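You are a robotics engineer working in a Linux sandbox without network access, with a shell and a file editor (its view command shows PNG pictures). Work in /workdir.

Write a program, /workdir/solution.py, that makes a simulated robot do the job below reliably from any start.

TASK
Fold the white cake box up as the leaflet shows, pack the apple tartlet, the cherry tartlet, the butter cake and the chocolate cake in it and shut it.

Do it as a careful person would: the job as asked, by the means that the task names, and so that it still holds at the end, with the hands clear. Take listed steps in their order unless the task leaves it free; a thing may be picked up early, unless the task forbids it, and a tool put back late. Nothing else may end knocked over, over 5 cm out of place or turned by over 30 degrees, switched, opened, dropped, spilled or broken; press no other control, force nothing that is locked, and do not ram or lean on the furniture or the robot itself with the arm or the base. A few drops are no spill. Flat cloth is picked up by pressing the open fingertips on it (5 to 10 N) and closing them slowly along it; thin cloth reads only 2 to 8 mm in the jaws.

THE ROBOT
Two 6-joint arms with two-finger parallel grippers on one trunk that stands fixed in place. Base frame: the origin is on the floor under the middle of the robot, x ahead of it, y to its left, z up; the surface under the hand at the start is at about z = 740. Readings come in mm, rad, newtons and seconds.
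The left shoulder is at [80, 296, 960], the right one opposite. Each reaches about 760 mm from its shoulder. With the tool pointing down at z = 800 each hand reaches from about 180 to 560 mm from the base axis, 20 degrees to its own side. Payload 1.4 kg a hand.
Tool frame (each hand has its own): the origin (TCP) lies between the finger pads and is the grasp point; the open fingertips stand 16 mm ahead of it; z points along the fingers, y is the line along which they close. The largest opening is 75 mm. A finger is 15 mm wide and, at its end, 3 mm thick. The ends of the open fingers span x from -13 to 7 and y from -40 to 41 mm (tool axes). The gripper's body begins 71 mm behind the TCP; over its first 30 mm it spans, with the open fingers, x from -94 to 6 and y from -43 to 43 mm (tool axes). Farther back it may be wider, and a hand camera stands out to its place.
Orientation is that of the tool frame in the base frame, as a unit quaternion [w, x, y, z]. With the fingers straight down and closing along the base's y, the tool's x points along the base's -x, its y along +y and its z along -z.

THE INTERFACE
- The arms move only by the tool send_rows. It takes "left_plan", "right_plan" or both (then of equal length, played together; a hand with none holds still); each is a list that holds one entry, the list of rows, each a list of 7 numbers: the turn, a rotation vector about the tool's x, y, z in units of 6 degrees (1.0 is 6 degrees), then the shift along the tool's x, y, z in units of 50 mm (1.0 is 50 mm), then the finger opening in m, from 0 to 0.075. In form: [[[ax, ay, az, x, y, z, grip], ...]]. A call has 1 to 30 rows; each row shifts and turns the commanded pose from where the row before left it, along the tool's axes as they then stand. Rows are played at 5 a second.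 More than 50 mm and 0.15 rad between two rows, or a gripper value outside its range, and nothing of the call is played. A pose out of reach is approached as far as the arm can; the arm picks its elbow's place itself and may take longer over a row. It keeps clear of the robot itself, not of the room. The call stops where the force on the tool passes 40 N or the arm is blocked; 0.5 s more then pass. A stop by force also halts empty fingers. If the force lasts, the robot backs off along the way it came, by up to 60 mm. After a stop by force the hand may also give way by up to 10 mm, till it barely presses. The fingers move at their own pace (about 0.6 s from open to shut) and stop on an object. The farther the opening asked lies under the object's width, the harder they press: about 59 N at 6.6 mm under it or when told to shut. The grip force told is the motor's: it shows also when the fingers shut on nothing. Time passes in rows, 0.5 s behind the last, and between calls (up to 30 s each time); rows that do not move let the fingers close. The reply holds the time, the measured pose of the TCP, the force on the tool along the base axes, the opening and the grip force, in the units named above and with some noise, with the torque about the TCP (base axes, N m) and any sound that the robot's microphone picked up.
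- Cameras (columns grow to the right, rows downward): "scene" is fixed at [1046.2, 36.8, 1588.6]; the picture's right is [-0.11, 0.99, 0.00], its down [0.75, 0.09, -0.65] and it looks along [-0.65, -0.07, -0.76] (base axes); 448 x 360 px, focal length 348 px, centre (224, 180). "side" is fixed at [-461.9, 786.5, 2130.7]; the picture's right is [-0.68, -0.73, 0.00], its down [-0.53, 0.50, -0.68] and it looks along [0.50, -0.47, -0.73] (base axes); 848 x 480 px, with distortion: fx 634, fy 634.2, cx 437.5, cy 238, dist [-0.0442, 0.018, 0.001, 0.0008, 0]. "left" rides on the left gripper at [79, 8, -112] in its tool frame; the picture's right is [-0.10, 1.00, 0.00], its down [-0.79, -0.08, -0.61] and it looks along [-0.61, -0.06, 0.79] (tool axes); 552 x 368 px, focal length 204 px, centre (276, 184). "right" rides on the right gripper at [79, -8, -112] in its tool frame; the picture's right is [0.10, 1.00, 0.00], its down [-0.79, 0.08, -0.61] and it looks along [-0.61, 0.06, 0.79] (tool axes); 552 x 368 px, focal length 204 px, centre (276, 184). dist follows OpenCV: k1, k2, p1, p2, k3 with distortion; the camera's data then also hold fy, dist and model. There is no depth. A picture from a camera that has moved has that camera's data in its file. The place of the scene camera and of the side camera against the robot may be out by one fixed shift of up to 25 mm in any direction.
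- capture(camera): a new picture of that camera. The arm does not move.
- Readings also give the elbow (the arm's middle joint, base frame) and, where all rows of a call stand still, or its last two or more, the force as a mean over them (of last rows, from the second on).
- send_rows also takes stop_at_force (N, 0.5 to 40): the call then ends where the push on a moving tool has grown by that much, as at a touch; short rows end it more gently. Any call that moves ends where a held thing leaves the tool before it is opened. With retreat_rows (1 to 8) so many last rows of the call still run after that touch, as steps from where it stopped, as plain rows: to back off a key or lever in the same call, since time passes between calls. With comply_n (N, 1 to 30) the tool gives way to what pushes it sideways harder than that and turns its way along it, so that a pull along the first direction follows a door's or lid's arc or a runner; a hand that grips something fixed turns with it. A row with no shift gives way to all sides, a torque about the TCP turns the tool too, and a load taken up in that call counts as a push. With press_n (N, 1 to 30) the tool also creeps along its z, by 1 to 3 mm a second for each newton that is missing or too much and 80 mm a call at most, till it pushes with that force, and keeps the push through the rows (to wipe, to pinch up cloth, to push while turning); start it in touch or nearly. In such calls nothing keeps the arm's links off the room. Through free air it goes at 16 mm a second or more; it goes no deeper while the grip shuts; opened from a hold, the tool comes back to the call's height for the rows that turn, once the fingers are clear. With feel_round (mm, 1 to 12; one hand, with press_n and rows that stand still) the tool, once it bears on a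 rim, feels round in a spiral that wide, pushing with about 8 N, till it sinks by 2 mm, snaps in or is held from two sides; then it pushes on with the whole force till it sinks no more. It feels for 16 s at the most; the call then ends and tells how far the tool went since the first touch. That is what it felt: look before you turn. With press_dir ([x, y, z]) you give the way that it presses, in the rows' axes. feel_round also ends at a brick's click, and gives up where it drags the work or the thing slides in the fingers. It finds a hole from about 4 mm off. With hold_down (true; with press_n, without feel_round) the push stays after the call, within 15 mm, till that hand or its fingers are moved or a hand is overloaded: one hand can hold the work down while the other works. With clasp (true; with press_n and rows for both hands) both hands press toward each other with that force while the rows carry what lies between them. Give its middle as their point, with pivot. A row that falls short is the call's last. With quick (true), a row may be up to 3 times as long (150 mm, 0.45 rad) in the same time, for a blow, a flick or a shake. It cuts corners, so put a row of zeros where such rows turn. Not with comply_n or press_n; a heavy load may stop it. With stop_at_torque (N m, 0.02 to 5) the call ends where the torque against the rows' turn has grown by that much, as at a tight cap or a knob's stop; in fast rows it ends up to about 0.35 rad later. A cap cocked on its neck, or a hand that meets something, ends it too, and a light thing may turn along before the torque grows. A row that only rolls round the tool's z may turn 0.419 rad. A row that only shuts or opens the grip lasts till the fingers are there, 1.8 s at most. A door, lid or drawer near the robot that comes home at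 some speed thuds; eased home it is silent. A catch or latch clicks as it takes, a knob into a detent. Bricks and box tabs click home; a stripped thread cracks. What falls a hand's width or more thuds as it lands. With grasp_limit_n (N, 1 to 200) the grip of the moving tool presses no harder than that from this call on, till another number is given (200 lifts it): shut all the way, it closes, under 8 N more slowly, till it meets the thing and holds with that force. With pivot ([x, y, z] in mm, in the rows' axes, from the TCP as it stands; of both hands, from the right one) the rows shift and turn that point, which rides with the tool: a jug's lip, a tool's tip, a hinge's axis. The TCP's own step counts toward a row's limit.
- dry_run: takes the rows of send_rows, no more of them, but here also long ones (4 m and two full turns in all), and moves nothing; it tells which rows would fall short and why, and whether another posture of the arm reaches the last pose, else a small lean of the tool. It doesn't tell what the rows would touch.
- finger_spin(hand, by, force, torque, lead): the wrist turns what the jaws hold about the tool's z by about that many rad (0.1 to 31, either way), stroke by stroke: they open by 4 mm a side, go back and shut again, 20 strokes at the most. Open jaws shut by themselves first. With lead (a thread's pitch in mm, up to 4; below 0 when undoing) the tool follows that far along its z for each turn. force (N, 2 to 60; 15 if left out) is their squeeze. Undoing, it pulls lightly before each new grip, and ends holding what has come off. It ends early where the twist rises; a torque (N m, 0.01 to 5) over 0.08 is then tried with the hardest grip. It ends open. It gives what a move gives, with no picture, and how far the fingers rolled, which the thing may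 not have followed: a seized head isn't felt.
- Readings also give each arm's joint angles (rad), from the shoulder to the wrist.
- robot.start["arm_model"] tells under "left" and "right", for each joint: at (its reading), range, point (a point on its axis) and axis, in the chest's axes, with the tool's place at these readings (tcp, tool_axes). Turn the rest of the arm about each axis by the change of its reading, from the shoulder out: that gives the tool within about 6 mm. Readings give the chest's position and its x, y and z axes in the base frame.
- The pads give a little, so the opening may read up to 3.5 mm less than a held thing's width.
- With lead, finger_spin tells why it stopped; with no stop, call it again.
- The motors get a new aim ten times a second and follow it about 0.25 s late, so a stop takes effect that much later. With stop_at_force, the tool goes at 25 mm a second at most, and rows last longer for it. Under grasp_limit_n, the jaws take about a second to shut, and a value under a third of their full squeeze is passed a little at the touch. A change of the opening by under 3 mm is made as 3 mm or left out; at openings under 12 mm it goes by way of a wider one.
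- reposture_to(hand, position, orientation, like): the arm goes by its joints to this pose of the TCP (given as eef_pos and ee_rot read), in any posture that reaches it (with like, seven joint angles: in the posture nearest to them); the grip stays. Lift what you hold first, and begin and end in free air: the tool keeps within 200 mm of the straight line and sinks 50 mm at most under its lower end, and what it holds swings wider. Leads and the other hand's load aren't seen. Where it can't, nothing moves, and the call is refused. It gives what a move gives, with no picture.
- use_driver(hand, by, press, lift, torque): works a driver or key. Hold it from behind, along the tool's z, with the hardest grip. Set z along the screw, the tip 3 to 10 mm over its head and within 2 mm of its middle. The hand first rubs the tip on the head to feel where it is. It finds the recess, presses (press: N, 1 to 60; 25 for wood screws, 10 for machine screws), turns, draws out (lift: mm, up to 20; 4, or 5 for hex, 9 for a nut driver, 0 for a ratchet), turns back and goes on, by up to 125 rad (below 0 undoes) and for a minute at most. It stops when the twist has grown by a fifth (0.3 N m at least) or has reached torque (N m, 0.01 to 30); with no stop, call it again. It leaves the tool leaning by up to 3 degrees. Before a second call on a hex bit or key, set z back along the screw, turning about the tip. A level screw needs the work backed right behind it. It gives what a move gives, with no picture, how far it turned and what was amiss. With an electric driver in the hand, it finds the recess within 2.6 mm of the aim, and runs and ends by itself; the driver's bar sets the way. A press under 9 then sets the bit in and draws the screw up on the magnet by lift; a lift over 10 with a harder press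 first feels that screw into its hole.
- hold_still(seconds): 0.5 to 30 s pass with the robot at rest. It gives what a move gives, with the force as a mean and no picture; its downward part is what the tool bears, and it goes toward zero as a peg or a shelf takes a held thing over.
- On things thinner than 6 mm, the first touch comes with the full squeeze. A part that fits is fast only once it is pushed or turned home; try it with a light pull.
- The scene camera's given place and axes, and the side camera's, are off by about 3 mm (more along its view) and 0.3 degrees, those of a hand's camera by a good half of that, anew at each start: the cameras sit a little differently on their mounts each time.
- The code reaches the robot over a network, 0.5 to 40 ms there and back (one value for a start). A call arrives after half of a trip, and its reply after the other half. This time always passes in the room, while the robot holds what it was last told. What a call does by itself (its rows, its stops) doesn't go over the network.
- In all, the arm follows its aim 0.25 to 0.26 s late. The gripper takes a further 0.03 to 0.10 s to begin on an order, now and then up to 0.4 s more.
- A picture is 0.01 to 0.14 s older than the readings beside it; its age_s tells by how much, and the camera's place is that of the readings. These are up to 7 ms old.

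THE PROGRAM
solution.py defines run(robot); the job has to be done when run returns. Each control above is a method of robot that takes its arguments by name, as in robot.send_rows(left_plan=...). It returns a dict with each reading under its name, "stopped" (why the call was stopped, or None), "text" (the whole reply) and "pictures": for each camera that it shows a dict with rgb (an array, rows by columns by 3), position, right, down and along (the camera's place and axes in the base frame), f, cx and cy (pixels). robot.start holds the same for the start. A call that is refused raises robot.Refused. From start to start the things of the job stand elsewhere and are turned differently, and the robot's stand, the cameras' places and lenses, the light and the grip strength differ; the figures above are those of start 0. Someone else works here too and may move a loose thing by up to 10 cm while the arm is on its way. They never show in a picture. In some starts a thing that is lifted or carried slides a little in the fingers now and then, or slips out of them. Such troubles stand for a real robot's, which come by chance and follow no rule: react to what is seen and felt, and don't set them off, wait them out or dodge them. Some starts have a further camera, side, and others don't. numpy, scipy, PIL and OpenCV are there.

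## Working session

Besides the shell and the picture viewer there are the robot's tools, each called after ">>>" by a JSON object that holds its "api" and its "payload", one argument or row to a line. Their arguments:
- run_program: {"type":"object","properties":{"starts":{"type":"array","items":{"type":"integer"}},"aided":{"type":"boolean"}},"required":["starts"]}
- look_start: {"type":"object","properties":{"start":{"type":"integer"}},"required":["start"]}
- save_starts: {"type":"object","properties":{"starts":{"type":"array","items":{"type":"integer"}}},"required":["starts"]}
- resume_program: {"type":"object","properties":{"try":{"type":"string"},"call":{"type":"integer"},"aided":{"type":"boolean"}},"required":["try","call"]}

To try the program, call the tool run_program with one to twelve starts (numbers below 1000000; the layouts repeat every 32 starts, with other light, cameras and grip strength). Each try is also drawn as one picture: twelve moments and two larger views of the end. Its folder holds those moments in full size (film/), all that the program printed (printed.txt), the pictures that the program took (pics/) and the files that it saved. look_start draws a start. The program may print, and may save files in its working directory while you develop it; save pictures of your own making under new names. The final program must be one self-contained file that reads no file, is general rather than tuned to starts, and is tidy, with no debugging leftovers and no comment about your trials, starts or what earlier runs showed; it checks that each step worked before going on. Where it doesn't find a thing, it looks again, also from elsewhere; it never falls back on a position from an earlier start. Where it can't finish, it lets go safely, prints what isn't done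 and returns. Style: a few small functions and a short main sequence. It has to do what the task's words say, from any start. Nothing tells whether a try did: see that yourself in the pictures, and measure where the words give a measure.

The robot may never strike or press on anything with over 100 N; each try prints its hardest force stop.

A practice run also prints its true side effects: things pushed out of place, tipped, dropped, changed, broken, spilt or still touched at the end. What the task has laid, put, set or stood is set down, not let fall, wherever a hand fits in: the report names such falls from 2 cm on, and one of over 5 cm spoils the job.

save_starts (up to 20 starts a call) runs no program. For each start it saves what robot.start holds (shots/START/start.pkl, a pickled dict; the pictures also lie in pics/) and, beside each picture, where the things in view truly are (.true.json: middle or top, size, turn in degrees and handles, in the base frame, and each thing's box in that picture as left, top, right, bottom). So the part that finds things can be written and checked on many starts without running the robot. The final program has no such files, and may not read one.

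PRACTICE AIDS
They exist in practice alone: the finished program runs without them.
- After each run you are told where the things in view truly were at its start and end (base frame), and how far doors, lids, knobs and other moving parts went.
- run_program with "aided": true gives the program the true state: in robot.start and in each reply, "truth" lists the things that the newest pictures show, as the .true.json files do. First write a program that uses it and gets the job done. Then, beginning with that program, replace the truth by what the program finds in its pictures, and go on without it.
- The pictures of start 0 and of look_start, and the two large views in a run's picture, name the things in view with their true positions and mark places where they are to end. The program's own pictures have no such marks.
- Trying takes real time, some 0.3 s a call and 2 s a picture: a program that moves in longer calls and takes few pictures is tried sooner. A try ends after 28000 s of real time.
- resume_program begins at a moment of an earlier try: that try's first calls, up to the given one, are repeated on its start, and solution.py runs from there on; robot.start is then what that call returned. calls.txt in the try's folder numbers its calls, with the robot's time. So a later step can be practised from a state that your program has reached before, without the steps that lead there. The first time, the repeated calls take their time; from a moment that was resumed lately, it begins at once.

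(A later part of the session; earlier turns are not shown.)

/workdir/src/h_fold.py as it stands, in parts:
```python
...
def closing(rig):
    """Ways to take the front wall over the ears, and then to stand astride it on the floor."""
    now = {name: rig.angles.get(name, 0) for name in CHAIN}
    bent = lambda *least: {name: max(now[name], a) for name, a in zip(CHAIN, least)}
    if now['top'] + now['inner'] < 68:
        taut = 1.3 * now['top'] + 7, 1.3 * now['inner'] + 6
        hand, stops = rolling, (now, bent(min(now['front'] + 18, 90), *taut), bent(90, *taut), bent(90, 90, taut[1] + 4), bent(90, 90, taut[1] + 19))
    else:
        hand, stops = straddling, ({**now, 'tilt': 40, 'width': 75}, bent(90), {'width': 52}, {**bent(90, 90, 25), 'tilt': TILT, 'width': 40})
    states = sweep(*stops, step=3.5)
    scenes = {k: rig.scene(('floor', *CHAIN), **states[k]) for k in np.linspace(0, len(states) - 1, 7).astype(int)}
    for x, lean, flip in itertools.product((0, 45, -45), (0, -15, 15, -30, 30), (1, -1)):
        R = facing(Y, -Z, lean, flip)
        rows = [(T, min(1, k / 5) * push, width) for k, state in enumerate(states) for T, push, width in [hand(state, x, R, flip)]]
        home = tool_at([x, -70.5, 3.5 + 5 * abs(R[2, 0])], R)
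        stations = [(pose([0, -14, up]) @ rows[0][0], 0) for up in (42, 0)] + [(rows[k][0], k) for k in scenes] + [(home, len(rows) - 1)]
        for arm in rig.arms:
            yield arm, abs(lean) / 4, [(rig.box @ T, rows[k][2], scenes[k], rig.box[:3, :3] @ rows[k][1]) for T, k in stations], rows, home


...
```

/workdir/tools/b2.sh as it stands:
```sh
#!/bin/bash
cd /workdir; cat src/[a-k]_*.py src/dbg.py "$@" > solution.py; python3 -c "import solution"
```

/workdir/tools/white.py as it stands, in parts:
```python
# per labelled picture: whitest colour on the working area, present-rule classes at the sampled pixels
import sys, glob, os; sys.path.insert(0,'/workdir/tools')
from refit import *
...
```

```bash
cd /workdir; cat src/i_pack.py src/j_shut.py src/k_main.py; cat tools/R
```

```text
BERTHS = [(-35, 31, 21), (35, 31, 21), (-35, -28, 21), (35, -28, 21)]
CAKE = np.array([(17 * np.cos(a), 17 * np.sin(a), -9) for a in np.radians(range(0, 360, 60))])


def packed(rig):
    """The tops of the cakes that are in the box, in its frame, and of those still to be set.
    Till all are in, one that is off its berth has to move first."""
    tops = np.array(spot_cakes(rig))
    local = apply(inv(rig.box), tops)
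    inside = np.all(np.abs(local[:, :2]) < (78, 62), 1)
    done = inside if inside.all() else cdist(local, BERTHS).min(1) < 16
    return list(local[done]), [*tops[inside & ~done], *tops[~inside]]


def cake_blocks(tops):
    return [block(on_table(*top[:2], yaw), (-24, -14, 0), (24, 14, top[2] - TABLE)) for top in tops for yaw in (0, 60, 120)]


def gripping(arm, top, lean, width, scene, press=0):
    """Ways for the fingers to stand on either side of a cake, leaned that much about the line along which they close."""
    for yaw in range(-105, 106, 15):
        T = tool_at(top - (15 - lean / 12) * Z, arm.leaning(top, lean, yaw, yaw), TIP + (lean / 4.5 - 5) * X)
        yield arm, abs(yaw) / 40, [(pose(up * Z) @ T, width, scene, -press * (up == 0) * Z) for up in (TABLE + 78 - top[2], 25, 0)], top


def packing(rig, inside, outside, least):
    """For each cake outside: what stands round it, the way to take it, and the way to set it in the box with the same lean."""
    inside, scene, boards, plans = [apply(rig.box, top) for top in inside], rig.scene(['floor']), rig.low, []
    for k, top in enumerate(outside):
        rig.low, ways = cake_blocks(inside + outside[k + 1:]), []
        berths = [berth for berth in apply(rig.box, BERTHS) if all(np.linalg.norm((berth - other)[:2]) > 42 for other in inside)]
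        for arm, lean in itertools.product(rig.arms, (0, 10, 20, 28, 35, 42)):
            for score, take in rig.ranked(gripping(arm, top, lean, 75, scene, 10))[:1]:
                sets = ((arm, cost + n / 2, *rest) for n, berth in enumerate(berths)
                        for _, cost, *rest in gripping(arm, berth, lean, 60, scene))
                ways += [(min(score, 12) + 2 * other - lean / 10, take, put) for other, put in rig.ranked(sets, least=least)[:1]]
        if ways:
            plans.append((rig.low, *max(ways, key=lambda way: way[0])[1:]))
            inside.append(plans[-1][2][3])
    rig.low = boards
    return len(plans) == len(outside) and plans


def cake_near(view, top):
    seen = min((seen for *_, seen in view.cakes(top)), key=lambda seen: np.linalg.norm(seen - top), default=top + 99); log('  cake off', seen - top)
    if np.linalg.norm(seen - top) > 28:
        raise Trouble('a cake is not where it was')
    return seen


def take(rig, option):
    """Come over a cake, look where it is, feel how high it stands, grip it lightly and lift it."""
    arm, _, ((above, *_), _, (T, *_)), top = option
    rig.make_room(rig.other(arm))
    rig.travel(arm, above, 75)
    rig.go(arm, pose(32 * Z) @ T, step=10)
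    view = rig.snap(arm); note_cake(rig, view, top)
    seen, heights, presses = cake_near(view, top), (32, 32, 32, 26, 20, 14, 9, 5, 1, -2, -3, -3, -3, -3), np.r_[np.zeros(9), 2, 4, 6, 7, 7]
    rig.move(arm, [pose(seen - top + up * Z) @ T for up in heights], push=np.outer(presses, -Z))
    fingers = arm.balls(arm.q, arm.width)[0]
    seen = cake_near(view, np.r_[seen[:2], np.min(fingers[:, 2] - fingers[:, 3]) + CAKE_HEIGHT]); log('  felt top', seen[2] - top[2])
    T = pose(seen - top + Z) @ T
    for _ in range(3):
        rig.move(arm, [pose(up * Z) @ T for up in (0, 2, 4, 2, 0, 0)], 75); peek(rig, 'round', arm)
        rig.move(arm, [T] * 8, 0, grasp_limit_n=LIGHT); peek(rig, 'gripped', arm)
        if arm.width < 48:  # Any wider, the fingers barely touch.
            break
    if not 38 < arm.width < 56:
        raise Trouble('missed a cake')
    arm.load, arm.source = np.c_[apply(inv(T), seen + CAKE), np.full(len(CAKE), 9)], T
    rig.go(arm, pose((seen - top) * (1, 1, 0)) @ above, step=8); peek(rig, 'lifted', arm)


def carry(rig, arm, T):
    """Take a cake straight across if that way is free."""
    way = arm.joints(np.array(line(arm.true(arm.aim), T, 20)))
    if rig.margin(arm, way, arm.width, rig.scene(), rig.body(rig.other(arm))).min() > 0:
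        rig.go(arm, T, step=20)
    else:
        rig.travel(arm, T)


def set_down(rig, arm, T):
    rig.move(arm, [pose(up * Z) @ T for up in (54, 47, 40, 33, 26, 19, 12, 7, 3, 1, 0, -1)]); peek(rig, 'set', arm)
    arm.load = NO_LOAD
    rig.move(arm, [T] * 3 + line(T, pose(60 * Z) @ T, 8), 60); peek(rig, 'left', arm)


def pack(rig, _):
    """Set each cake that is still outside on a free part of the box's floor, and count them again."""
    inside, outside = packed(rig)
    plan = functools.partial(packing, rig, inside, outside)
    plans = arrange(rig, 'pack the cakes', plan, [(390, 0, -75), (400, 0, -15)]) if outside else []
    box, boards = rig.box, rig.low
    for rig.low, grasp, (arm, _, stations, _) in plans:
        log('plan pack', arm.name, grasp[3].round(), apply(inv(box), stations[-1][0][:3, 3]).round(), 'lean', np.degrees(np.arccos(-stations[0][0][2, 2])))
        take(rig, grasp)
        carry(rig, arm, rig.box @ inv(box) @ stations[0][0])
        rig.look(arm); peek(rig, 'over', arm)
        set_down(rig, arm, rig.box @ inv(box) @ stations[-1][0]); log('   cakes', true_cakes(rig))
    rig.low = boards
    rig.angles['cakes'] = len(packed(rig)[0])


LID = 'back', 'lid', 'flap', 'right wing', 'left wing', 'right back ear', 'left back ear'
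BEAK = turn(X, 45) @ np.c_[Y, X, -Z]
CUP, POKE = 50, 27  # How far from their creases the lid and the flap are pushed.
CAUGHT = 85.5  # With the lid's edge below this height, the flap reaches behind the front wall.
AJAR, FED = {'back': 90, 'lid': 58}, ({'back': 86, 'lid': 66, 'flap': 104}, {'lid': 83})


def cupping(state, lean, flip, spare=0):
    """The open hand with one fingertip on the lid and, once that is well over, the other behind the back wall: pose, opening, lever."""
    F = panel_poses(np.eye(4), state)['lid']
    over, angle = np.interp(state['back'] + state['lid'], (95, 130), (0, 1)), np.radians(max(state['lid'], 55))
    lever, span = 118 + over * (CUP - 118), (CUP * np.sin(angle) + 2, CUP * np.cos(angle) + 15)
    R = turn(X, -np.degrees(np.arctan2(span[1], span[0] + over * spare))) @ facing(Y, -Z, lean, flip)
    width = min(np.hypot(*span) + spare, 75)
    return tool_at(apply(F, [0, 120.7 + lever, -SKIN - 5 * abs(R[2, 0])]), R, TIP - flip * width / 2 * Y), width, lever


def shutting(rig, lids, flaps):
    """Ways to bring the lid over and down."""
    states = lids + flaps[::3]
    scenes = {k: rig.scene(LID, **states[k]) for k in np.linspace(0, len(states) - 1, 8).astype(int)}
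    for arm, lean, flip in itertools.product(rig.arms, (0, -12, 12, -24, 24), (1, -1)):
        stations = [(*cupping(states[k], lean, flip, 28 * (k < len(lids)))[:2], scenes[k]) for k in scenes]
        stations = [(pose([0, 30, up]) @ stations[0][0], *stations[0][1:]) for up in (45, 0)] + stations
        yield arm, abs(lean) / 3, [(rig.box @ T, *rest) for T, *rest in stations], (lean, flip)


def poking(state, rest):
    """The shut fingers, set steeper than they rest, with their foremost corner against the flap."""
    F = panel_poses(np.eye(4), state)['flap']
    return tool_at(apply(F, [0, 259 + POKE, -SKIN]), rest[:3, :3] @ turn(Y, -20), [6, 0, 16])


def tucking(rig, lids, flaps):
    """Ways for the shut fingers to lie on the front wall while the lid comes over, and then to push the flap in."""
    scenes = [rig.scene(DOUBLE, **state) for state in lids[::5]]
    for arm, swivel in itertools.product(rig.arms, (0, 10, -10, 20, -20)):
        T = tool_at([0, -70.5, 48], turn(Z, swivel) @ BEAK, [-10, 0, 10])
        stations = [(pose([0, -20, 40]) @ T, scenes[0])] + [(pose(6 * Z) @ T, scene) for scene in scenes]
        stations += [(pose([0, -20, 45]) @ poking(flaps[0], T), scenes[-1])]
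        stations += [(poking(state, T), rig.scene(('lid', 'flap', *DOUBLE), **state)) for state in flaps[::5]]
        yield arm, abs(swivel) / 4, [(rig.box @ T, 0, scene) for T, scene in stations], T


def bring_over(rig, arm, style, lids):
    """Push the back wall up and the lid over, with as much force as the fingertip turns out to need, and set the other behind the wall."""
    start, more = cupping(lids[0], *style, 28)[0], 0
    steer(rig, arm, [(pose([0, y, z]) @ start, NO_PUSH, 75) for y, z in ((30, 30), (30, 15), (30, 0), (20, 0), (10, 0))])
    for part in [*np.array_split(lids, 4), lids[-1:]]:
        rows = []
        for state in part:
            T, width, lever = cupping(state, *style, 28)
            normal = panel_poses(np.eye(4), state)['lid'][:3, 2]
            moment = 200 * min(1, 0.2 + (state['back'] + state['lid'] - lids[0]['back'] - lids[0]['lid']) / 40)
            rows.append((T, (moment / (lever + 47 * (state['back'] < 90)) + more) * normal, width))
        steer(rig, arm, rows)
        more = np.clip(more + 0.6 * arm.lag(rig.box[:3, :3] @ normal), -2, 3); log('   more', more)
    peek(rig, 'over', arm)
    steer(rig, arm, [(T, rows[-1][1], width) for T, width, _ in (cupping(state, *style, spare) for spare in (20, 13, 8, 4, 0, 0))])
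    rig.angles = state; peek(rig, 'cupped', arm)


def rim_height(rig, arm):
    """Look how the lid stands, and tell how high its front edge is."""
    rig.search(arm, ['lid', 'flap'], [])
    return apply(panel_poses(np.eye(4), rig.angles)['lid'], 259 * Y)[2]


def feed_in(rig, arm, style, helper, rest):
    """One hand pushes the flap in while the other lowers the lid; both learn the forces that keep them on their ways.
    Tells whether the flap has got behind the front wall."""
    square_to = lambda panel, state: panel_poses(np.eye(4), state)[panel][:3, 2]
    rig.travel(helper, rig.box @ pose([0, -20, 45]) @ poking({**rig.angles, **AJAR}, rest))
    for _ in range(2):
        T, width, _ = cupping(AJAR, *style)
        rig.go(arm, rig.box @ T, width, rig.box[:3, :3] @ (2 * square_to('lid', AJAR)), step=4)
        rig.angles = {**rig.angles, **AJAR}
        rim_height(rig, helper)
    seen, B, heavier, more = rig.angles, rig.box[:3, :3], np.zeros(3), np.zeros(3)
    ahead, slack, states = np.clip(AJAR['lid'] - seen['lid'], -6, 6), arm.lag(B @ square_to('lid', seen)), sweep(seen, *FED, step=2)
    steer(rig, helper, [(pose([0, -by, 2.5 * by]) @ poking(seen, rest), NO_PUSH) for by in (14, 10, 7, 4, 2)]); peek(rig, f'touch {slack:.1f}', helper)

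    def rows(state, fade=1, off=0, up=0):
        sprung = (state['flap'] - seen['flap']) / (max(105, seen['flap'] / KEEPS) - seen['flap'])
        poke = 160 / POKE * sprung * square_to('flap', state) + more
        push = np.interp(state['flap'] + state['lid'], (160, 180), (2, 4)) * square_to('lid', state) + heavier
        T, width, _ = cupping({'back': 90, 'lid': state['back'] + state['lid'] - 90 + ahead}, *style)
        return ((rig.box @ T, width, B @ [0, min(push[1], -0.7 * fade * poke[1]), push[2]]),
                (rig.box @ pose([0, -off, up]) @ poking(state, rest), 0, fade * B @ poke))

    def play(steps):
        rig.together({hand: tuple(zip(*column)) for hand, column in zip((arm, helper), zip(*steps))})

    rim = np.inf
    for n, part in enumerate(np.array_split(states, 12) + [states[-1:] * 2] * 4):
        play([rows(state) for state in part])
        rig.angles, down = part[-1], square_to('lid', part[-1]); peek(rig, f'flap {more} {heavier} {brief({k: part[-1][k] for k in LID[:3]}).replace("=", ":")}', helper)
        if n >= 11:
            before, rim = rim, rim_height(rig, helper); log('   rim', rim)
            # The fingers may come to lie on the front wall and keep the lid from sinking further.
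            if rim < 79 or before - 1 < rim < CAUGHT:
                break
        heavier += 0.5 * (arm.lag(B @ down) - slack) * down
        more += [0, *(0.5 * helper.lag(B @ way) for way in (Y, Z))] if n < 11 else [0, 0.7, -0.7]
    up = max(0, apply(helper.true(), TIP)[2] - apply(helper.true(helper.aim), TIP)[2])
    play([rows(states[-1], fade, off, up) for fade, off in ((0.6, 0), (0.3, 2), (0, 5), (0, 12), (0, 20), (0, 30))]); peek(rig, 'out', helper)
    return min(rim, rim_height(rig, helper)) < CAUGHT and (rig.angles['flap'] > 68 or rig.doubt['flap'] > 5)


def close_lid(rig):
    """Bring the lid over while the box is held by its front wall, feed the flap in and press the lid home."""
    lids = sweep({'lid': 0, **rig.angles}, {'back': 90, 'lid': max(8, rig.angles.get('lid', 0))}, AJAR, step=4)
    flaps = sweep(lids[-1], *FED, step=3)
    plan = lambda least: best_pair(rig, shutting(rig, lids, flaps), lambda _: tucking(rig, lids, flaps), least)
    (arm, _, stations, style), (helper, _, posts, rest) = arrange(rig, 'shut the lid', plan, [(390, 0, 0), (460, 0, 0)])
    rig.make_room(arm)
    rig.travel(helper, *posts[0][:2])
    rig.look(helper)
    steer(rig, helper, [(pose(up * Z) @ rest, NO_PUSH) for up in (30, 20, 12, 6, 2)] + [(rest, -force * Z) for force in (2, 5, 8, 10)]); peek(rig, 'holding', helper)
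    rig.travel(arm, *stations[0][:2])
    bring_over(rig, arm, style, lids)
    steer(rig, helper, [(rest, -5 * Z)] + [(pose([0, y, z]) @ rest, NO_PUSH) for y, z in ((0, 0), (0, 5), (-15, 8), (-30, 8), (-45, 8))])
    if not any(feed_in(rig, arm, style, helper, rest) for _ in range(3)):
        raise Trouble('the flap does not go in')
    T = pose([0, 16, 2]) @ rest
    rig.go(helper, rig.box @ pose([0, -45, 45]) @ T)
    steer(rig, helper, [(pose([0, y, z]) @ T, -force * Z) for y, z, force in (
        (-20, 45, 0), (0, 45, 0), (0, 35, 0), (0, 26, 1), (0, 18, 3), (0, 10, 4), (0, 4, 5), (0, 0, 7), (0, 0, 12))]); peek(rig, 'home', helper)
    rig.go(arm, backed(arm.true(arm.aim), 50), 75)
    rig.wait(8)
    steer(rig, helper, [(pose(z * Z) @ T, -force * Z) for z, force in ((0, 8), (0, 4), (0, 0), (5, 0), (15, 0), (30, 0), (50, 0))]); peek(rig, 'shut', helper)


def shut(rig, lid):
    """Shut the box and look at it. A lid whose flap is already in only needs pressing."""
    if rig.angles.get('back', 0) + rig.angles.get(lid, 0) < 158:
        close_lid(rig)
    else:
        press_home(rig, lid, -45, 12, LID + DOUBLE)
    rig.angles.update(back=88, lid=93, flap=86)
    survey(rig, LID[:3])


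RAISED, UPRIGHT = 5.5, 76
# The steps in the leaflet's order: what to do, to which part, and how far that part has got when it is done.
STEPS = [*((pry, side, RAISED) for side in SIDES), *((bend, side, UPRIGHT) for side in SIDES),
         *((tuck, f'{hand} {end} ear', UPRIGHT) for hand in SIGN for end in ('front', 'back')),
         (tip_forward, 'front', 12), (close_front, 'tabs', 2),
         *((pry, wing, RAISED) for wing in WINGS), *((bend, wing, UPRIGHT) for wing in WINGS),
         (fold_flap, 'flap', 20), (pack, 'cakes', 4), (shut, 'lid', 172)]
LOOSE = {**{side: [side, *ears] for side, ears in CHILDREN.items()}, 'tabs': CHAIN, 'flap': LID[:3], 'cakes': (), 'lid': LID[:3]}


def withdraw(rig):
    """Let go of everything without harm; a cake goes back where it came from. A hand that the other one hinders gets a second turn."""
    turns = sorted(rig.arms, key=lambda arm: arm is rig.holder)
    for arm in turns:
        try:
            if len(arm.load):
                carry(rig, arm, pose(54 * Z) @ arm.source)
                set_down(rig, arm, arm.source)
            elif arm.true()[2, 3] < TABLE + 170:
                shut_on_nothing = arm.width < 1
                release(rig, arm, min(75, arm.width + 24))
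                rig.move(arm, [arm.true(arm.aim)] * 3, arm.grip if shut_on_nothing else 75)
        except Trouble:
            turns += [arm] * (len(turns) < 3)
    rig.holder, rig.lost, rig.angles = None, True, {name: a for name, a in rig.angles.items() if name not in MOVES}


def undone(rig, step):
    _, part, enough = step
    return rig.angles.get(part, 0) + rig.angles.get('back', 0) * (part == 'lid') < enough


def achieve(rig, step):
    """Try a step till it has worked, and tell whether it has. After trouble everything is looked at afresh,
    and while the box is empty, an earlier step on the same panels that turns out to be undone is done again first."""
    before = [] if rig.angles.get('cakes') else STEPS[:STEPS.index(step)]
    loose, others = (list(LOOSE.get(part, [part])) for _, part, _ in (step, *(before or [step])[-1:]))
    for rig.tries in range(9):
        try:
            if rig.lost:
                survey(rig, loose + [name for name in others if rig.tries > 2 and name not in loose])
            if undone(rig, step):
                action, part, _ = next((first for first in before if first[1] in loose and undone(rig, first)), step)
                log('STEP', action.__name__, part, rig.reply.get('t', '')); save(rig, f'{rig.robot.calls:03d}')
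                action(rig, part)
            if not undone(rig, step):
                return True
            log('TROUBLE', 'only', rig.angles.get(step[1], 0))
        except Trouble as trouble:
            log('TROUBLE', trouble)
            print('Letting go and looking again:', trouble)
            withdraw(rig)
    return False


def run(robot):
    rig = Rig(robot)
    left = list(itertools.dropwhile(lambda step: achieve(rig, step), STEPS))
    with contextlib.suppress(Trouble):
        rig.clear()
    for action, part, _ in left:
        print(f"Not done: {action.__name__.replace('_', ' ')} ({part})")
#!/usr/bin/env python3
"""R NNN: one line or so per start of a run."""
import sys, glob, re, os
n = sys.argv[1] if sys.argv[1:] else sorted(os.listdir('/workdir/runs'))[-1][:3]
for d in sorted(glob.glob(f'/workdir/runs/{n}_*'), key=lambda d: int(d.split('start')[1])):
    L = open(d + '/log.txt').read().splitlines() if os.path.exists(d + '/log.txt') else []
    out, step = [], ''
    for l in L:
        if l.startswith('STEP'): step = ' '.join(l.split()[1:-1])
        if l.startswith('SAVED'): num = l.split()[1]
        if l.startswith('TROUBLE'): out.append(f'[{num if step else ""} {step}: {l[8:]}]')
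        if 'DEBUG ERROR' in l: out.append(l[:80])
    pr = open(d + '/printed.txt').read().strip().splitlines() if os.path.exists(d + '/printed.txt') else []
    print(d.split('start')[1], 'steps', sum(l.startswith('STEP') for l in L), 'moves', sum(l.startswith('plan move') for l in L), 'stops', sum(l.startswith('STOP') and 'left the tool' not in l for l in L), 'short', sum(l.startswith('SHORT') for l in L), ' '.join(out)[:600], '|', (pr[0] + ' .. ' + pr[-1] if pr else '')[:150])
```

```bash
cd /workdir; python3 - <<'E'
import sys
sys.path.insert(0,'/workdir/tools'); from ed import *
sub('h_fold',"""        hand, stops = rolling, (now, bent(min(now['front'] + 18, 90), *taut), bent(90, *taut), bent(90, 90, taut[1] + 4), bent(90, 90, taut[1] + 19))
""","""        hand, stops = rolling, (now, bent(min(now['front'] + 18, 90), *taut), bent(90, *taut),
                                bent(90, 90, taut[1] + 4), bent(90, 90, max(25, taut[1] + 4)))
""")
E
tools/b2.sh dev/main.py; cat dev/main.py; python3 tools/dry.py 0 8 2>&1 | tail -5; python3 -c "print([(s, s%32) for s in (5101,5110,5119,5128,5137,5146,5155,5164,5173,5182,5191,5200)])"
```

```text
def run(robot):
    work(Rig(Count(robot)), STEPS)
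0: ok sim 1301s cpu 19s moves 8 packc:39
8: ok sim 1202s cpu 18s moves 8 
[(5101, 13), (5110, 22), (5119, 31), (5128, 8), (5137, 17), (5146, 26), (5155, 3), (5164, 12), (5173, 21), (5182, 30), (5191, 7), (5200, 16)]
```

>>> {"api": "run_program", "payload": {
  "starts": [5101,5110,5119,5128,5137,5146,5155,5164,5173,5182,5191,5200],
  "aided": true
}}

```text
start 5101: the program ran to its end; ended at 1485 s after 730 calls; force stops 0; side effects: none; picture: runs/097_start5101/film.png
truly, at the start (base frame, mm): white cake box middle [464.0, 5.0, 741.0], turned -60.0 degrees; apple tartlet middle [501.0, 350.0, 757.0], turned 68.0 degrees; white cake box inside top [465.0, 6.0, 743.0], turned -60.0 degrees; cherry tartlet middle [421.0, 383.0, 757.0], turned 108.0 degrees; butter cake middle [532.0, -303.0, 757.0], turned 75.0 degrees; chocolate cake middle [540.0, -217.0, 757.0], turned 115.0 degrees; white cake box inner wall middle [333.0, -70.0, 741.0], turned to 0.0 degrees (shut 90.0, open 0.0); white cake box wall top middle [356.0, -57.0, 741.0], turned to -0.0 degrees (shut 90.0, open 0.0); white cake box left side middle [409.0, 101.0, 741.0], turned to 0.0 degrees (shut 90.0, open 0.0); white cake box front wall middle [379.0, -44.0, 741.0], turned to -0.0 degrees (shut 90.0, open 0.0); white cake box right front ear middle [432.0, -140.0, 741.0], turned to -0.0 degrees (shut 90.0, open 0.0); white cake box left front ear middle [322.0, 51.0, 741.0], turned to -0.0 degrees (shut 90.0, open 0.0); white cake box left back ear middle [493.0, 149.0, 741.0], turned to 0.0 degrees (shut 90.0, open 0.0); white cake box right side middle [519.0, -90.0, 741.0], turned to 0.0 degrees (shut 90.0, open 0.0); white cake box back wall middle [548.0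, 54.0, 741.0], turned to -0.0 degrees (shut 90.0, open 0.0); tartlet board middle [461.0, 367.0, 744.0], turned 68.0 degrees
truly, at the end (base frame, mm): white cake box middle [462.0, 6.0, 741.0], turned 0.0 degrees; apple tartlet middle [426.0, 35.0, 752.0], turned 32.0 degrees; white cake box inside top [462.0, 7.0, 743.0], turned 0.0 degrees; cherry tartlet middle [423.0, -22.0, 752.0], turned 180.0 degrees; butter cake middle [496.0, 35.0, 752.0], turned 82.0 degrees; chocolate cake middle [497.0, -25.0, 752.0], turned -164.0 degrees; tartlet board middle [461.0, 367.0, 744.0], turned 68.0 degrees; cake board middle [536.0, -260.0, 744.0], turned -5.0 degrees; white cake box left back ear middle [402.0, 76.0, 765.0], turned to 89.4 degrees (shut 90.0, open 0.0); white cake box left front ear middle [405.0, -65.0, 765.0], turned to 89.6 degrees (shut 90.0, open 0.0); white cake box wall top middle [462.0, -65.0, 789.0], turned to 89.2 degrees (shut 90.0, open 0.0); white cake box back wall middle [462.0, 81.0, 765.0], turned to 87.4 degrees (shut 90.0, open 0.0); white cake box front wall middle [462.0, -69.0, 765.0], turned to 89.4 degrees (shut 90.0, open 0.0); white cake box inner wall middle [462.0, -62.0, 765.0], turned to 91.2 degrees (shut 90.0, open 0.0); white cake box lid flap middle [462.0, -58.0, 767.0], turned to 84.5 degrees (shut 90.0, open 0.0); white cake box left lid wing middle [379.0, 10.0, 769.0], turned to 88.2 degrees (shut 90.0, open 0.0)
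truly, parts that move: white cake box inner wall turns from 90 (shut) to 0 (open) degrees: 0 at the start, 0 to 109.8 on the way, 91.2 at the end; white cake box wall top turns from 90 (shut) to 0 (open) degrees: -0 at the start, -0 to 98 on the way, 89.2 at the end; white cake box left side turns from 90 (shut) to 0 (open) degrees: 0 at the start, 0 to 143.5 on the way, 89.4 at the end; white cake box front wall turns from 90 (shut) to 0 (open) degrees: -0 at the start, -2.2 to 91.7 on the way, 89.4 at the end; white cake box right front ear turns from 90 (shut) to 0 (open) degrees: -0 at the start, -18.1 to 154.4 on the way, 89.6 at the end; white cake box left front ear turns from 90 (shut) to 0 (open) degrees: -0 at the start, -20.7 to 155 on the way, 89.6 at the end; white cake box left back ear turns from 90 (shut) to 0 (open) degrees: 0 at the start, -20.6 to 156.2 on the way, 89.4 at the end; white cake box right side turns from 90 (shut) to 0 (open) degrees: 0 at the start, 0 to 142.7 on the way, 90.2 at the end

start 5110: the program ran to its end; ended at 1574 s after 745 calls; force stops 0; side effects: none; picture: runs/097_start5110/film.png
truly, at the start (base frame, mm): white cake box middle [386.0, 13.0, 741.0], turned 69.0 degrees; apple tartlet middle [351.0, 392.0, 757.0], turned 172.0 degrees; white cake box inside top [385.0, 13.0, 743.0], turned 69.0 degrees; cherry tartlet middle [339.0, 307.0, 757.0], turned -148.0 degrees; butter cake middle [303.0, -265.0, 757.0], turned -69.0 degrees; chocolate cake middle [348.0, -339.0, 757.0], turned -29.0 degrees; white cake box left side middle [346.0, -90.0, 741.0], turned to 0.0 degrees (shut 90.0, open 0.0); white cake box right back ear middle [336.0, 151.0, 741.0], turned to 0.0 degrees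 (shut 90.0, open 0.0); white cake box left back ear middle [256.0, -54.0, 741.0], turned to 0.0 degrees (shut 90.0, open 0.0); white cake box right side middle [427.0, 115.0, 741.0], turned to 0.0 degrees (shut 90.0, open 0.0); white cake box right lid wing middle [243.0, 176.0, 741.0], turned to 0.0 degrees (shut 90.0, open 0.0); white cake box back wall middle [295.0, 49.0, 741.0], turned to -0.0 degrees (shut 90.0, open 0.0); white cake box left front ear middle [439.0, -126.0, 741.0], turned to -0.0 degrees (shut 90.0, open 0.0); white cake box left lid wing middle [170.0, -9.0, 741.0], turned to 0.0 degrees (shut 90.0, open 0.0); white cake box front wall middle [477.0, -23.0, 741.0], turned to -0.0 degrees (shut 90.0, open 0.0); white cake box lid middle [209.0, 82.0, 741.0], turned to -0.0 degrees (shut 90.0, open 0.0)
truly, at the end (base frame, mm): white cake box middle [446.0, -10.0, 741.0], turned -2.0 degrees; apple tartlet middle [411.0, 21.0, 752.0], turned 97.0 degrees; white cake box inside top [446.0, -8.0, 743.0], turned -2.0 degrees; cherry tartlet middle [410.0, -38.0, 752.0], turned -66.0 degrees; butter cake middle [484.0, 19.0, 752.0], turned 34.0 degrees; chocolate cake middle [478.0, -46.0, 752.0], turned 69.0 degrees; tartlet board middle [345.0, 350.0, 744.0], turned 172.0 degrees; cake board middle [326.0, -302.0, 744.0], turned -149.0 degrees; white cake box left front ear middle [386.0, -79.0, 765.0], turned to 89.6 degrees (shut 90.0, open 0.0); white cake box left back ear middle [388.0, 63.0, 765.0], turned to 89.4 degrees (shut 90.0, open 0.0); white cake box wall top middle [444.0, -81.0, 788.0], turned to 92.1 degrees (shut 90.0, open 0.0); white cake box front wall middle [443.0, -84.0, 765.0], turned to 89.4 degrees (shut 90.0,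 open 0.0); white cake box inner wall middle [444.0, -78.0, 765.0], turned to 88.5 degrees (shut 90.0, open 0.0); white cake box back wall middle [448.0, 65.0, 765.0], turned to 87.4 degrees (shut 90.0, open 0.0); white cake box left side middle [359.0, -8.0, 765.0], turned to 90.3 degrees (shut 90.0, open 0.0); white cake box left lid wing middle [365.0, -3.0, 769.0], turned to 93.6 degrees (shut 90.0, open 0.0)
truly, parts that move: white cake box left side turns from 90 (shut) to 0 (open) degrees: 0 at the start, 0 to 157.9 on the way, 90.3 at the end; white cake box right back ear turns from 90 (shut) to 0 (open) degrees: 0 at the start, -28 to 151.4 on the way, 89.4 at the end; white cake box left back ear turns from 90 (shut) to 0 (open) degrees: 0 at the start, -69.1 to 156.6 on the way, 89.4 at the end; white cake box right side turns from 90 (shut) to 0 (open) degrees: 0 at the start, 0 to 146.8 on the way, 89.9 at the end; white cake box right lid wing turns from 90 (shut) to 0 (open) degrees: 0 at the start, 0 to 166.2 on the way, 97.7 at the end; white cake box back wall turns from 90 (shut) to 0 (open) degrees: -0 at the start, -3.5 to 90.6 on the way, 87.4 at the end; white cake box left front ear turns from 90 (shut) to 0 (open) degrees: -0 at the start, -69.1 to 152.9 on the way, 89.6 at the end; white cake box left lid wing turns from 90 (shut) to 0 (open) degrees: 0 at the start, 0 to 158.9 on the way, 93.6 at the end

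start 5119: the program ran to its end; ended at 1521 s after 748 calls; force stops 0; side effects: none; picture: runs/097_start5119/film.png
truly, at the start (base frame, mm): white cake box middle [359.0, 65.0, 741.0], turned -88.0 degrees; apple tartlet middle [528.0, 269.0, 757.0], turned 71.0 degrees; white cake box inside top [360.0, 65.0, 743.0], turned -88.0 degrees; cherry tartlet middle [446.0, 297.0, 757.0], turned 111.0 degrees; butter cake middle [345.0, -238.0, 757.0], turned 3.0 degrees; chocolate cake middle [429.0, -218.0, 757.0], turned 43.0 degrees; white cake box left side middle [355.0, 175.0, 741.0], turned to 0.0 degrees (shut 90.0, open 0.0); white cake box right side middle [362.0, -45.0, 741.0], turned to 0.0 degrees (shut 90.0, open 0.0); white cake box right front ear middle [263.0, -49.0, 741.0], turned to -0.0 degrees (shut 90.0, open 0.0); white cake box left back ear middle [452.0, 178.0, 741.0], turned to 0.0 degrees (shut 90.0, open 0.0); tartlet board middle [487.0, 283.0, 744.0], turned 71.0 degrees; white cake box left front ear middle [255.0, 171.0, 741.0], turned to -0.0 degrees (shut 90.0, open 0.0); white cake box right back ear middle [460.0, -42.0, 741.0], turned to 0.0 degrees (shut 90.0, open 0.0); cake board middle [387.0, -228.0, 744.0], turned -77.0 degrees; white cake box back wall middle [456.0, 68.0, 741.0], turned to -0.0 degrees (shut 90.0, open 0.0); white cake box front wall middle [261.0, 61.0, 741.0], turned to -0.0 degrees (shut 90.0, open 0.0)
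truly, at the end (base frame, mm): white cake box middle [469.0, 0.0, 741.0], turned 0.0 degrees; apple tartlet middle [434.0, 30.0, 752.0], turned 57.0 degrees; butter cake middle [509.0, 33.0, 752.0], turned 0.0 degrees; chocolate cake middle [502.0, -32.0, 752.0], turned 116.0 degrees; cake board middle [387.0, -228.0, 744.0], turned -77.0 degrees; tartlet board middle [487.0, 283.0, 744.0], turned 71.0 degrees; white cake box left front ear middle [412.0, -70.0, 765.0], turned to 89.6 degrees (shut 90.0, open 0.0); white cake box left back ear middle [409.0, 71.0, 765.0], turned to 89.4 degrees (shut 90.0, open 0.0); white cake box wall top middle [469.0, -71.0, 789.0], turned to 88.3 degrees (shut 90.0, open 0.0); white cake box front wall middle [469.0, -74.0, 765.0], turned to 89.4 degrees (shut 90.0, open 0.0); white cake box back wall middle [469.0, 76.0, 765.0], turned to 87.4 degrees (shut 90.0, open 0.0); white cake box inner wall middle [469.0, -67.0, 766.0], turned to 90.9 degrees (shut 90.0, open 0.0); white cake box lid flap middle [469.0, -62.0, 767.0], turned to 86.2 degrees (shut 90.0, open 0.0); white cake box right front ear middle [526.0, -71.0, 765.0], turned to 89.6 degrees (shut 90.0, open 0.0); white cake box left lid wing middle [387.0, 5.0, 769.0], turned to 89.1 degrees (shut 90.0, open 0.0); white cake box left side middle [382.0, 1.0, 765.0], turned to 89.3 degrees (shut 90.0, open 0.0)
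truly, parts that move: white cake box left side turns from 90 (shut) to 0 (open) degrees: 0 at the start, 0 to 138.1 on the way, 89.3 at the end; white cake box right side turns from 90 (shut) to 0 (open) degrees: 0 at the start, 0 to 143.9 on the way, 90.1 at the end; white cake box right front ear turns from 90 (shut) to 0 (open) degrees: -0 at the start, -21.7 to 155.8 on the way, 89.6 at the end; white cake box left back ear turns from 90 (shut) to 0 (open) degrees: 0 at the start, -7.5 to 156.6 on the way, 89.4 at the end; white cake box left front ear turns from 90 (shut) to 0 (open) degrees: -0 at the start, -7.6 to 149.8 on the way, 89.6 at the end; white cake box right back ear turns from 90 (shut) to 0 (open) degrees: 0 at the start, -21.7 to 156 on the way, 89.4 at the end; white cake box back wall turns from 90 (shut) to 0 (open) degrees: -0 at the start, -10.2 to 90.6 on the way, 87.4 at the end; white cake box front wall turns from 90 (shut) to 0 (open) degrees: -0 at the start, -1.6 to 92.4 on the way, 89.4 at the end

start 5128: the program ran to its end; ended at 1288 s after 625 calls; force stops 0; side effects: none; picture: runs/097_start5128/film.png
truly, at the start (base frame, mm): white cake box middle [335.0, -4.0, 741.0], turned -86.0 degrees; apple tartlet middle [340.0, 368.0, 757.0], turned 116.0 degrees; white cake box inside top [337.0, -4.0, 743.0], turned -86.0 degrees; cherry tartlet middle [262.0, 331.0, 757.0], turned 156.0 degrees; butter cake middle [554.0, -258.0, 757.0], turned 179.0 degrees; chocolate cake middle [469.0, -272.0, 757.0], turned -141.0 degrees; white cake box right side middle [343.0, -114.0, 741.0], turned to 0.0 degrees (shut 90.0, open 0.0); white cake box right front ear middle [244.0, -121.0, 741.0],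 turned to -0.0 degrees (shut 90.0, open 0.0); white cake box left side middle [327.0, 106.0, 741.0], turned to 0.0 degrees (shut 90.0, open 0.0); white cake box front wall middle [238.0, -11.0, 741.0], turned to -0.0 degrees (shut 90.0, open 0.0); white cake box right back ear middle [440.0, -106.0, 741.0], turned to 0.0 degrees (shut 90.0, open 0.0); white cake box left back ear middle [424.0, 113.0, 741.0], turned to 0.0 degrees (shut 90.0, open 0.0); tartlet board middle [301.0, 349.0, 744.0], turned 116.0 degrees; white cake box wall top middle [211.0, -13.0, 741.0], turned to -0.0 degrees (shut 90.0, open 0.0); white cake box inner wall middle [185.0, -15.0, 741.0], turned to 0.0 degrees (shut 90.0, open 0.0); white cake box left front ear middle [228.0, 98.0, 741.0], turned to -0.0 degrees (shut 90.0, open 0.0)
truly, at the end (base frame, mm): white cake box middle [456.0, 3.0, 741.0], turned -1.0 degrees; apple tartlet middle [424.0, 31.0, 752.0], turned 75.0 degrees; white cake box inside top [456.0, 5.0, 743.0], turned -1.0 degrees; cherry tartlet middle [488.0, -23.0, 752.0], turned -157.0 degrees; butter cake middle [486.0, 35.0, 752.0], turned -79.0 degrees; chocolate cake middle [419.0, -26.0, 752.0], turned -29.0 degrees; tartlet board middle [301.0, 349.0, 744.0], turned 116.0 degrees; cake board middle [511.0, -265.0, 744.0], turned 99.0 degrees; white cake box left back ear middle [397.0, 74.0, 765.0], turned to 89.4 degrees (shut 90.0, open 0.0); white cake box left front ear middle [398.0, -67.0, 765.0], turned to 89.6 degrees (shut 90.0, open 0.0); white cake box wall top middle [455.0, -68.0, 789.0], turned to 90.0 degrees (shut 90.0, open 0.0); white cake box back wall middle [457.0, 78.0, 765.0], turned to 87.4 degrees (shut 90.0, open 0.0); white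 cake box front wall middle [455.0, -71.0, 765.0], turned to 89.4 degrees (shut 90.0, open 0.0); white cake box inner wall middle [455.0, -65.0, 765.0], turned to 90.5 degrees (shut 90.0, open 0.0); white cake box lid flap middle [455.0, -60.0, 766.0], turned to 84.2 degrees (shut 90.0, open 0.0); white cake box left lid wing middle [375.0, 8.0, 769.0], turned to 92.5 degrees (shut 90.0, open 0.0)
truly, parts that move: white cake box right side turns from 90 (shut) to 0 (open) degrees: 0 at the start, 0 to 143.1 on the way, 90.1 at the end; white cake box right front ear turns from 90 (shut) to 0 (open) degrees: -0 at the start, -19.3 to 149.7 on the way, 89.6 at the end; white cake box left side turns from 90 (shut) to 0 (open) degrees: 0 at the start, 0 to 142.1 on the way, 89.4 at the end; white cake box front wall turns from 90 (shut) to 0 (open) degrees: -0 at the start, -0.5 to 91.6 on the way, 89.4 at the end; white cake box right back ear turns from 90 (shut) to 0 (open) degrees: 0 at the start, -19.3 to 151 on the way, 89.4 at the end; white cake box left back ear turns from 90 (shut) to 0 (open) degrees: 0 at the start, -16.6 to 151.3 on the way, 89.4 at the end; white cake box wall top turns from 90 (shut) to 0 (open) degrees: -0 at the start, -0.2 to 98.2 on the way, 90 at the end; white cake box inner wall turns from 90 (shut) to 0 (open) degrees: 0 at the start, 0 to 108.4 on the way, 90.5 at the end

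start 5137: the program ran to its end; ended at 1417 s after 696 calls; force stops 0; side effects: none; picture: runs/097_start5137/film.png
truly, at the start (base frame, mm): white cake box middle [395.0, 28.0, 741.0], turned -55.0 degrees; apple tartlet middle [317.0, 274.0, 757.0], turned 40.0 degrees; white cake box inside top [396.0, 29.0, 743.0], turned -55.0 degrees; cherry tartlet middle [262.0, 341.0, 757.0], turned 80.0 degrees; butter cake middle [434.0, -327.0, 757.0], turned 122.0 degrees; chocolate cake middle [377.0, -262.0, 757.0], turned 162.0 degrees; white cake box right front ear middle [375.0, -119.0, 741.0], turned to -0.0 degrees (shut 90.0, open 0.0); white cake box left back ear middle [412.0, 174.0, 741.0], turned to 0.0 degrees (shut 90.0, open 0.0); white cake box inner wall middle [270.0, -57.0, 741.0], turned to 0.0 degrees (shut 90.0, open 0.0); white cake box left side middle [332.0, 119.0, 741.0], turned to 0.0 degrees (shut 90.0, open 0.0); white cake box wall top middle [292.0, -42.0, 741.0], turned to -0.0 degrees (shut 90.0, open 0.0); white cake box front wall middle [314.0, -27.0, 741.0], turned to -0.0 degrees (shut 90.0, open 0.0); tartlet board middle [289.0, 308.0, 744.0], turned 40.0 degrees; white cake box left lid wing middle [497.0, 220.0, 741.0], turned to 0.0 degrees (shut 90.0, open 0.0); white cake box right side middle [457.0, -62.0, 741.0], turned to 0.0 degrees (shut 90.0, open 0.0); white cake box left front ear middle [250.0, 62.0, 741.0], turned to -0.0 degrees (shut 90.0, open 0.0)
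truly, at the end (base frame, mm): white cake box middle [459.0, 5.0, 741.0], turned 0.0 degrees; apple tartlet middle [429.0, 34.0, 752.0], turned 18.0 degrees; white cake box inside top [459.0, 7.0, 743.0], turned 0.0 degrees; cherry tartlet middle [423.0, -24.0, 752.0], turned -133.0 degrees; butter cake middle [495.0, 34.0, 752.0], turned -171.0 degrees; chocolate cake middle [492.0, -27.0, 752.0], turned -145.0 degrees; tartlet board middle [289.0, 308.0, 744.0], turned 40.0 degrees; cake board middle [405.0, -295.0, 744.0], turned 42.0 degrees; white cake box left back ear middle [399.0, 76.0, 765.0], turned to 89.4 degrees (shut 90.0, open 0.0); white cake box left front ear middle [402.0, -66.0, 765.0], turned to 89.6 degrees (shut 90.0, open 0.0); white cake box wall top middle [459.0, -66.0, 789.0], turned to 89.6 degrees (shut 90.0, open 0.0); white cake box back wall middle [459.0, 80.0, 765.0], turned to 87.4 degrees (shut 90.0, open 0.0); white cake box front wall middle [459.0, -69.0, 765.0], turned to 89.4 degrees (shut 90.0, open 0.0); white cake box inner wall middle [459.0, -63.0, 765.0], turned to 90.1 degrees (shut 90.0, open 0.0); white cake box lid flap middle [459.0, -58.0, 767.0], turned to 85.3 degrees (shut 90.0, open 0.0); white cake box left lid wing middle [377.0, 9.0, 769.0], turned to 89.8 degrees (shut 90.0, open 0.0)
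truly, parts that move: white cake box right front ear turns from 90 (shut) to 0 (open) degrees: -0 at the start, -31.2 to 154.8 on the way, 89.6 at the end; white cake box left back ear turns from 90 (shut) to 0 (open) degrees: 0 at the start, -22 to 156.1 on the way, 89.4 at the end; white cake box inner wall turns from 90 (shut) to 0 (open) degrees: 0 at the start, 0 to 110.7 on the way, 90.1 at the end; white cake box left side turns from 90 (shut) to 0 (open) degrees: 0 at the start, -0.2 to 144.1 on the way, 89.4 at the end; white cake box wall top turns from 90 (shut) to 0 (open) degrees: -0 at the start, -0.2 to 98.2 on the way, 89.6 at the end; white cake box front wall turns from 90 (shut) to 0 (open) degrees: -0 at the start, -2 to 90.9 on the way, 89.4 at the end; white cake box left lid wing turns from 90 (shut) to 0 (open) degrees: 0 at the start, 0 to 155.9 on the way, 89.8 at the end; white cake box right side turns from 90 (shut) to 0 (open) degrees: 0 at the start, 0 to 147.5 on the way, 90.4 at the end

start 5146: the program ran to its end; ended at 1328 s after 670 calls; force stops 0; side effects: none; picture: runs/097_start5146/film.png
truly, at the start (base frame, mm): white cake box middle [358.0, 48.0, 741.0], turned 161.0 degrees; apple tartlet middle [350.0, 440.0, 757.0], turned -156.0 degrees; white cake box inside top [358.0, 47.0, 743.0], turned 161.0 degrees; cherry tartlet middle [386.0, 361.0, 757.0], turned -116.0 degrees; butter cake middle [530.0, -313.0, 757.0], turned -178.0 degrees; chocolate cake middle [446.0, -332.0, 757.0], turned -138.0 degrees; white cake box right front ear middle [286.0, 178.0, 741.0], turned to -0.0 degrees (shut 90.0, open 0.0); white cake box right side middle [254.0, 84.0, 741.0], turned to 0.0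 degrees (shut 90.0, open 0.0); white cake box front wall middle [390.0, 141.0, 741.0], turned to -0.0 degrees (shut 90.0, open 0.0); white cake box wall top middle [398.0, 167.0, 741.0], turned to -0.0 degrees (shut 90.0, open 0.0); white cake box inner wall middle [407.0, 192.0, 741.0], turned to 0.0 degrees (shut 90.0, open 0.0); white cake box lid flap middle [269.0, -215.0, 741.0], turned to 0.0 degrees (shut 90.0, open 0.0); white cake box right back ear middle [223.0, -8.0, 741.0], turned to 0.0 degrees (shut 90.0, open 0.0); cake board middle [488.0, -323.0, 744.0], turned 102.0 degrees; white cake box back wall middle [327.0, -44.0, 741.0], turned to -0.0 degrees (shut 90.0, open 0.0); white cake box left front ear middle [494.0, 108.0, 741.0], turned to -0.0 degrees (shut 90.0, open 0.0)
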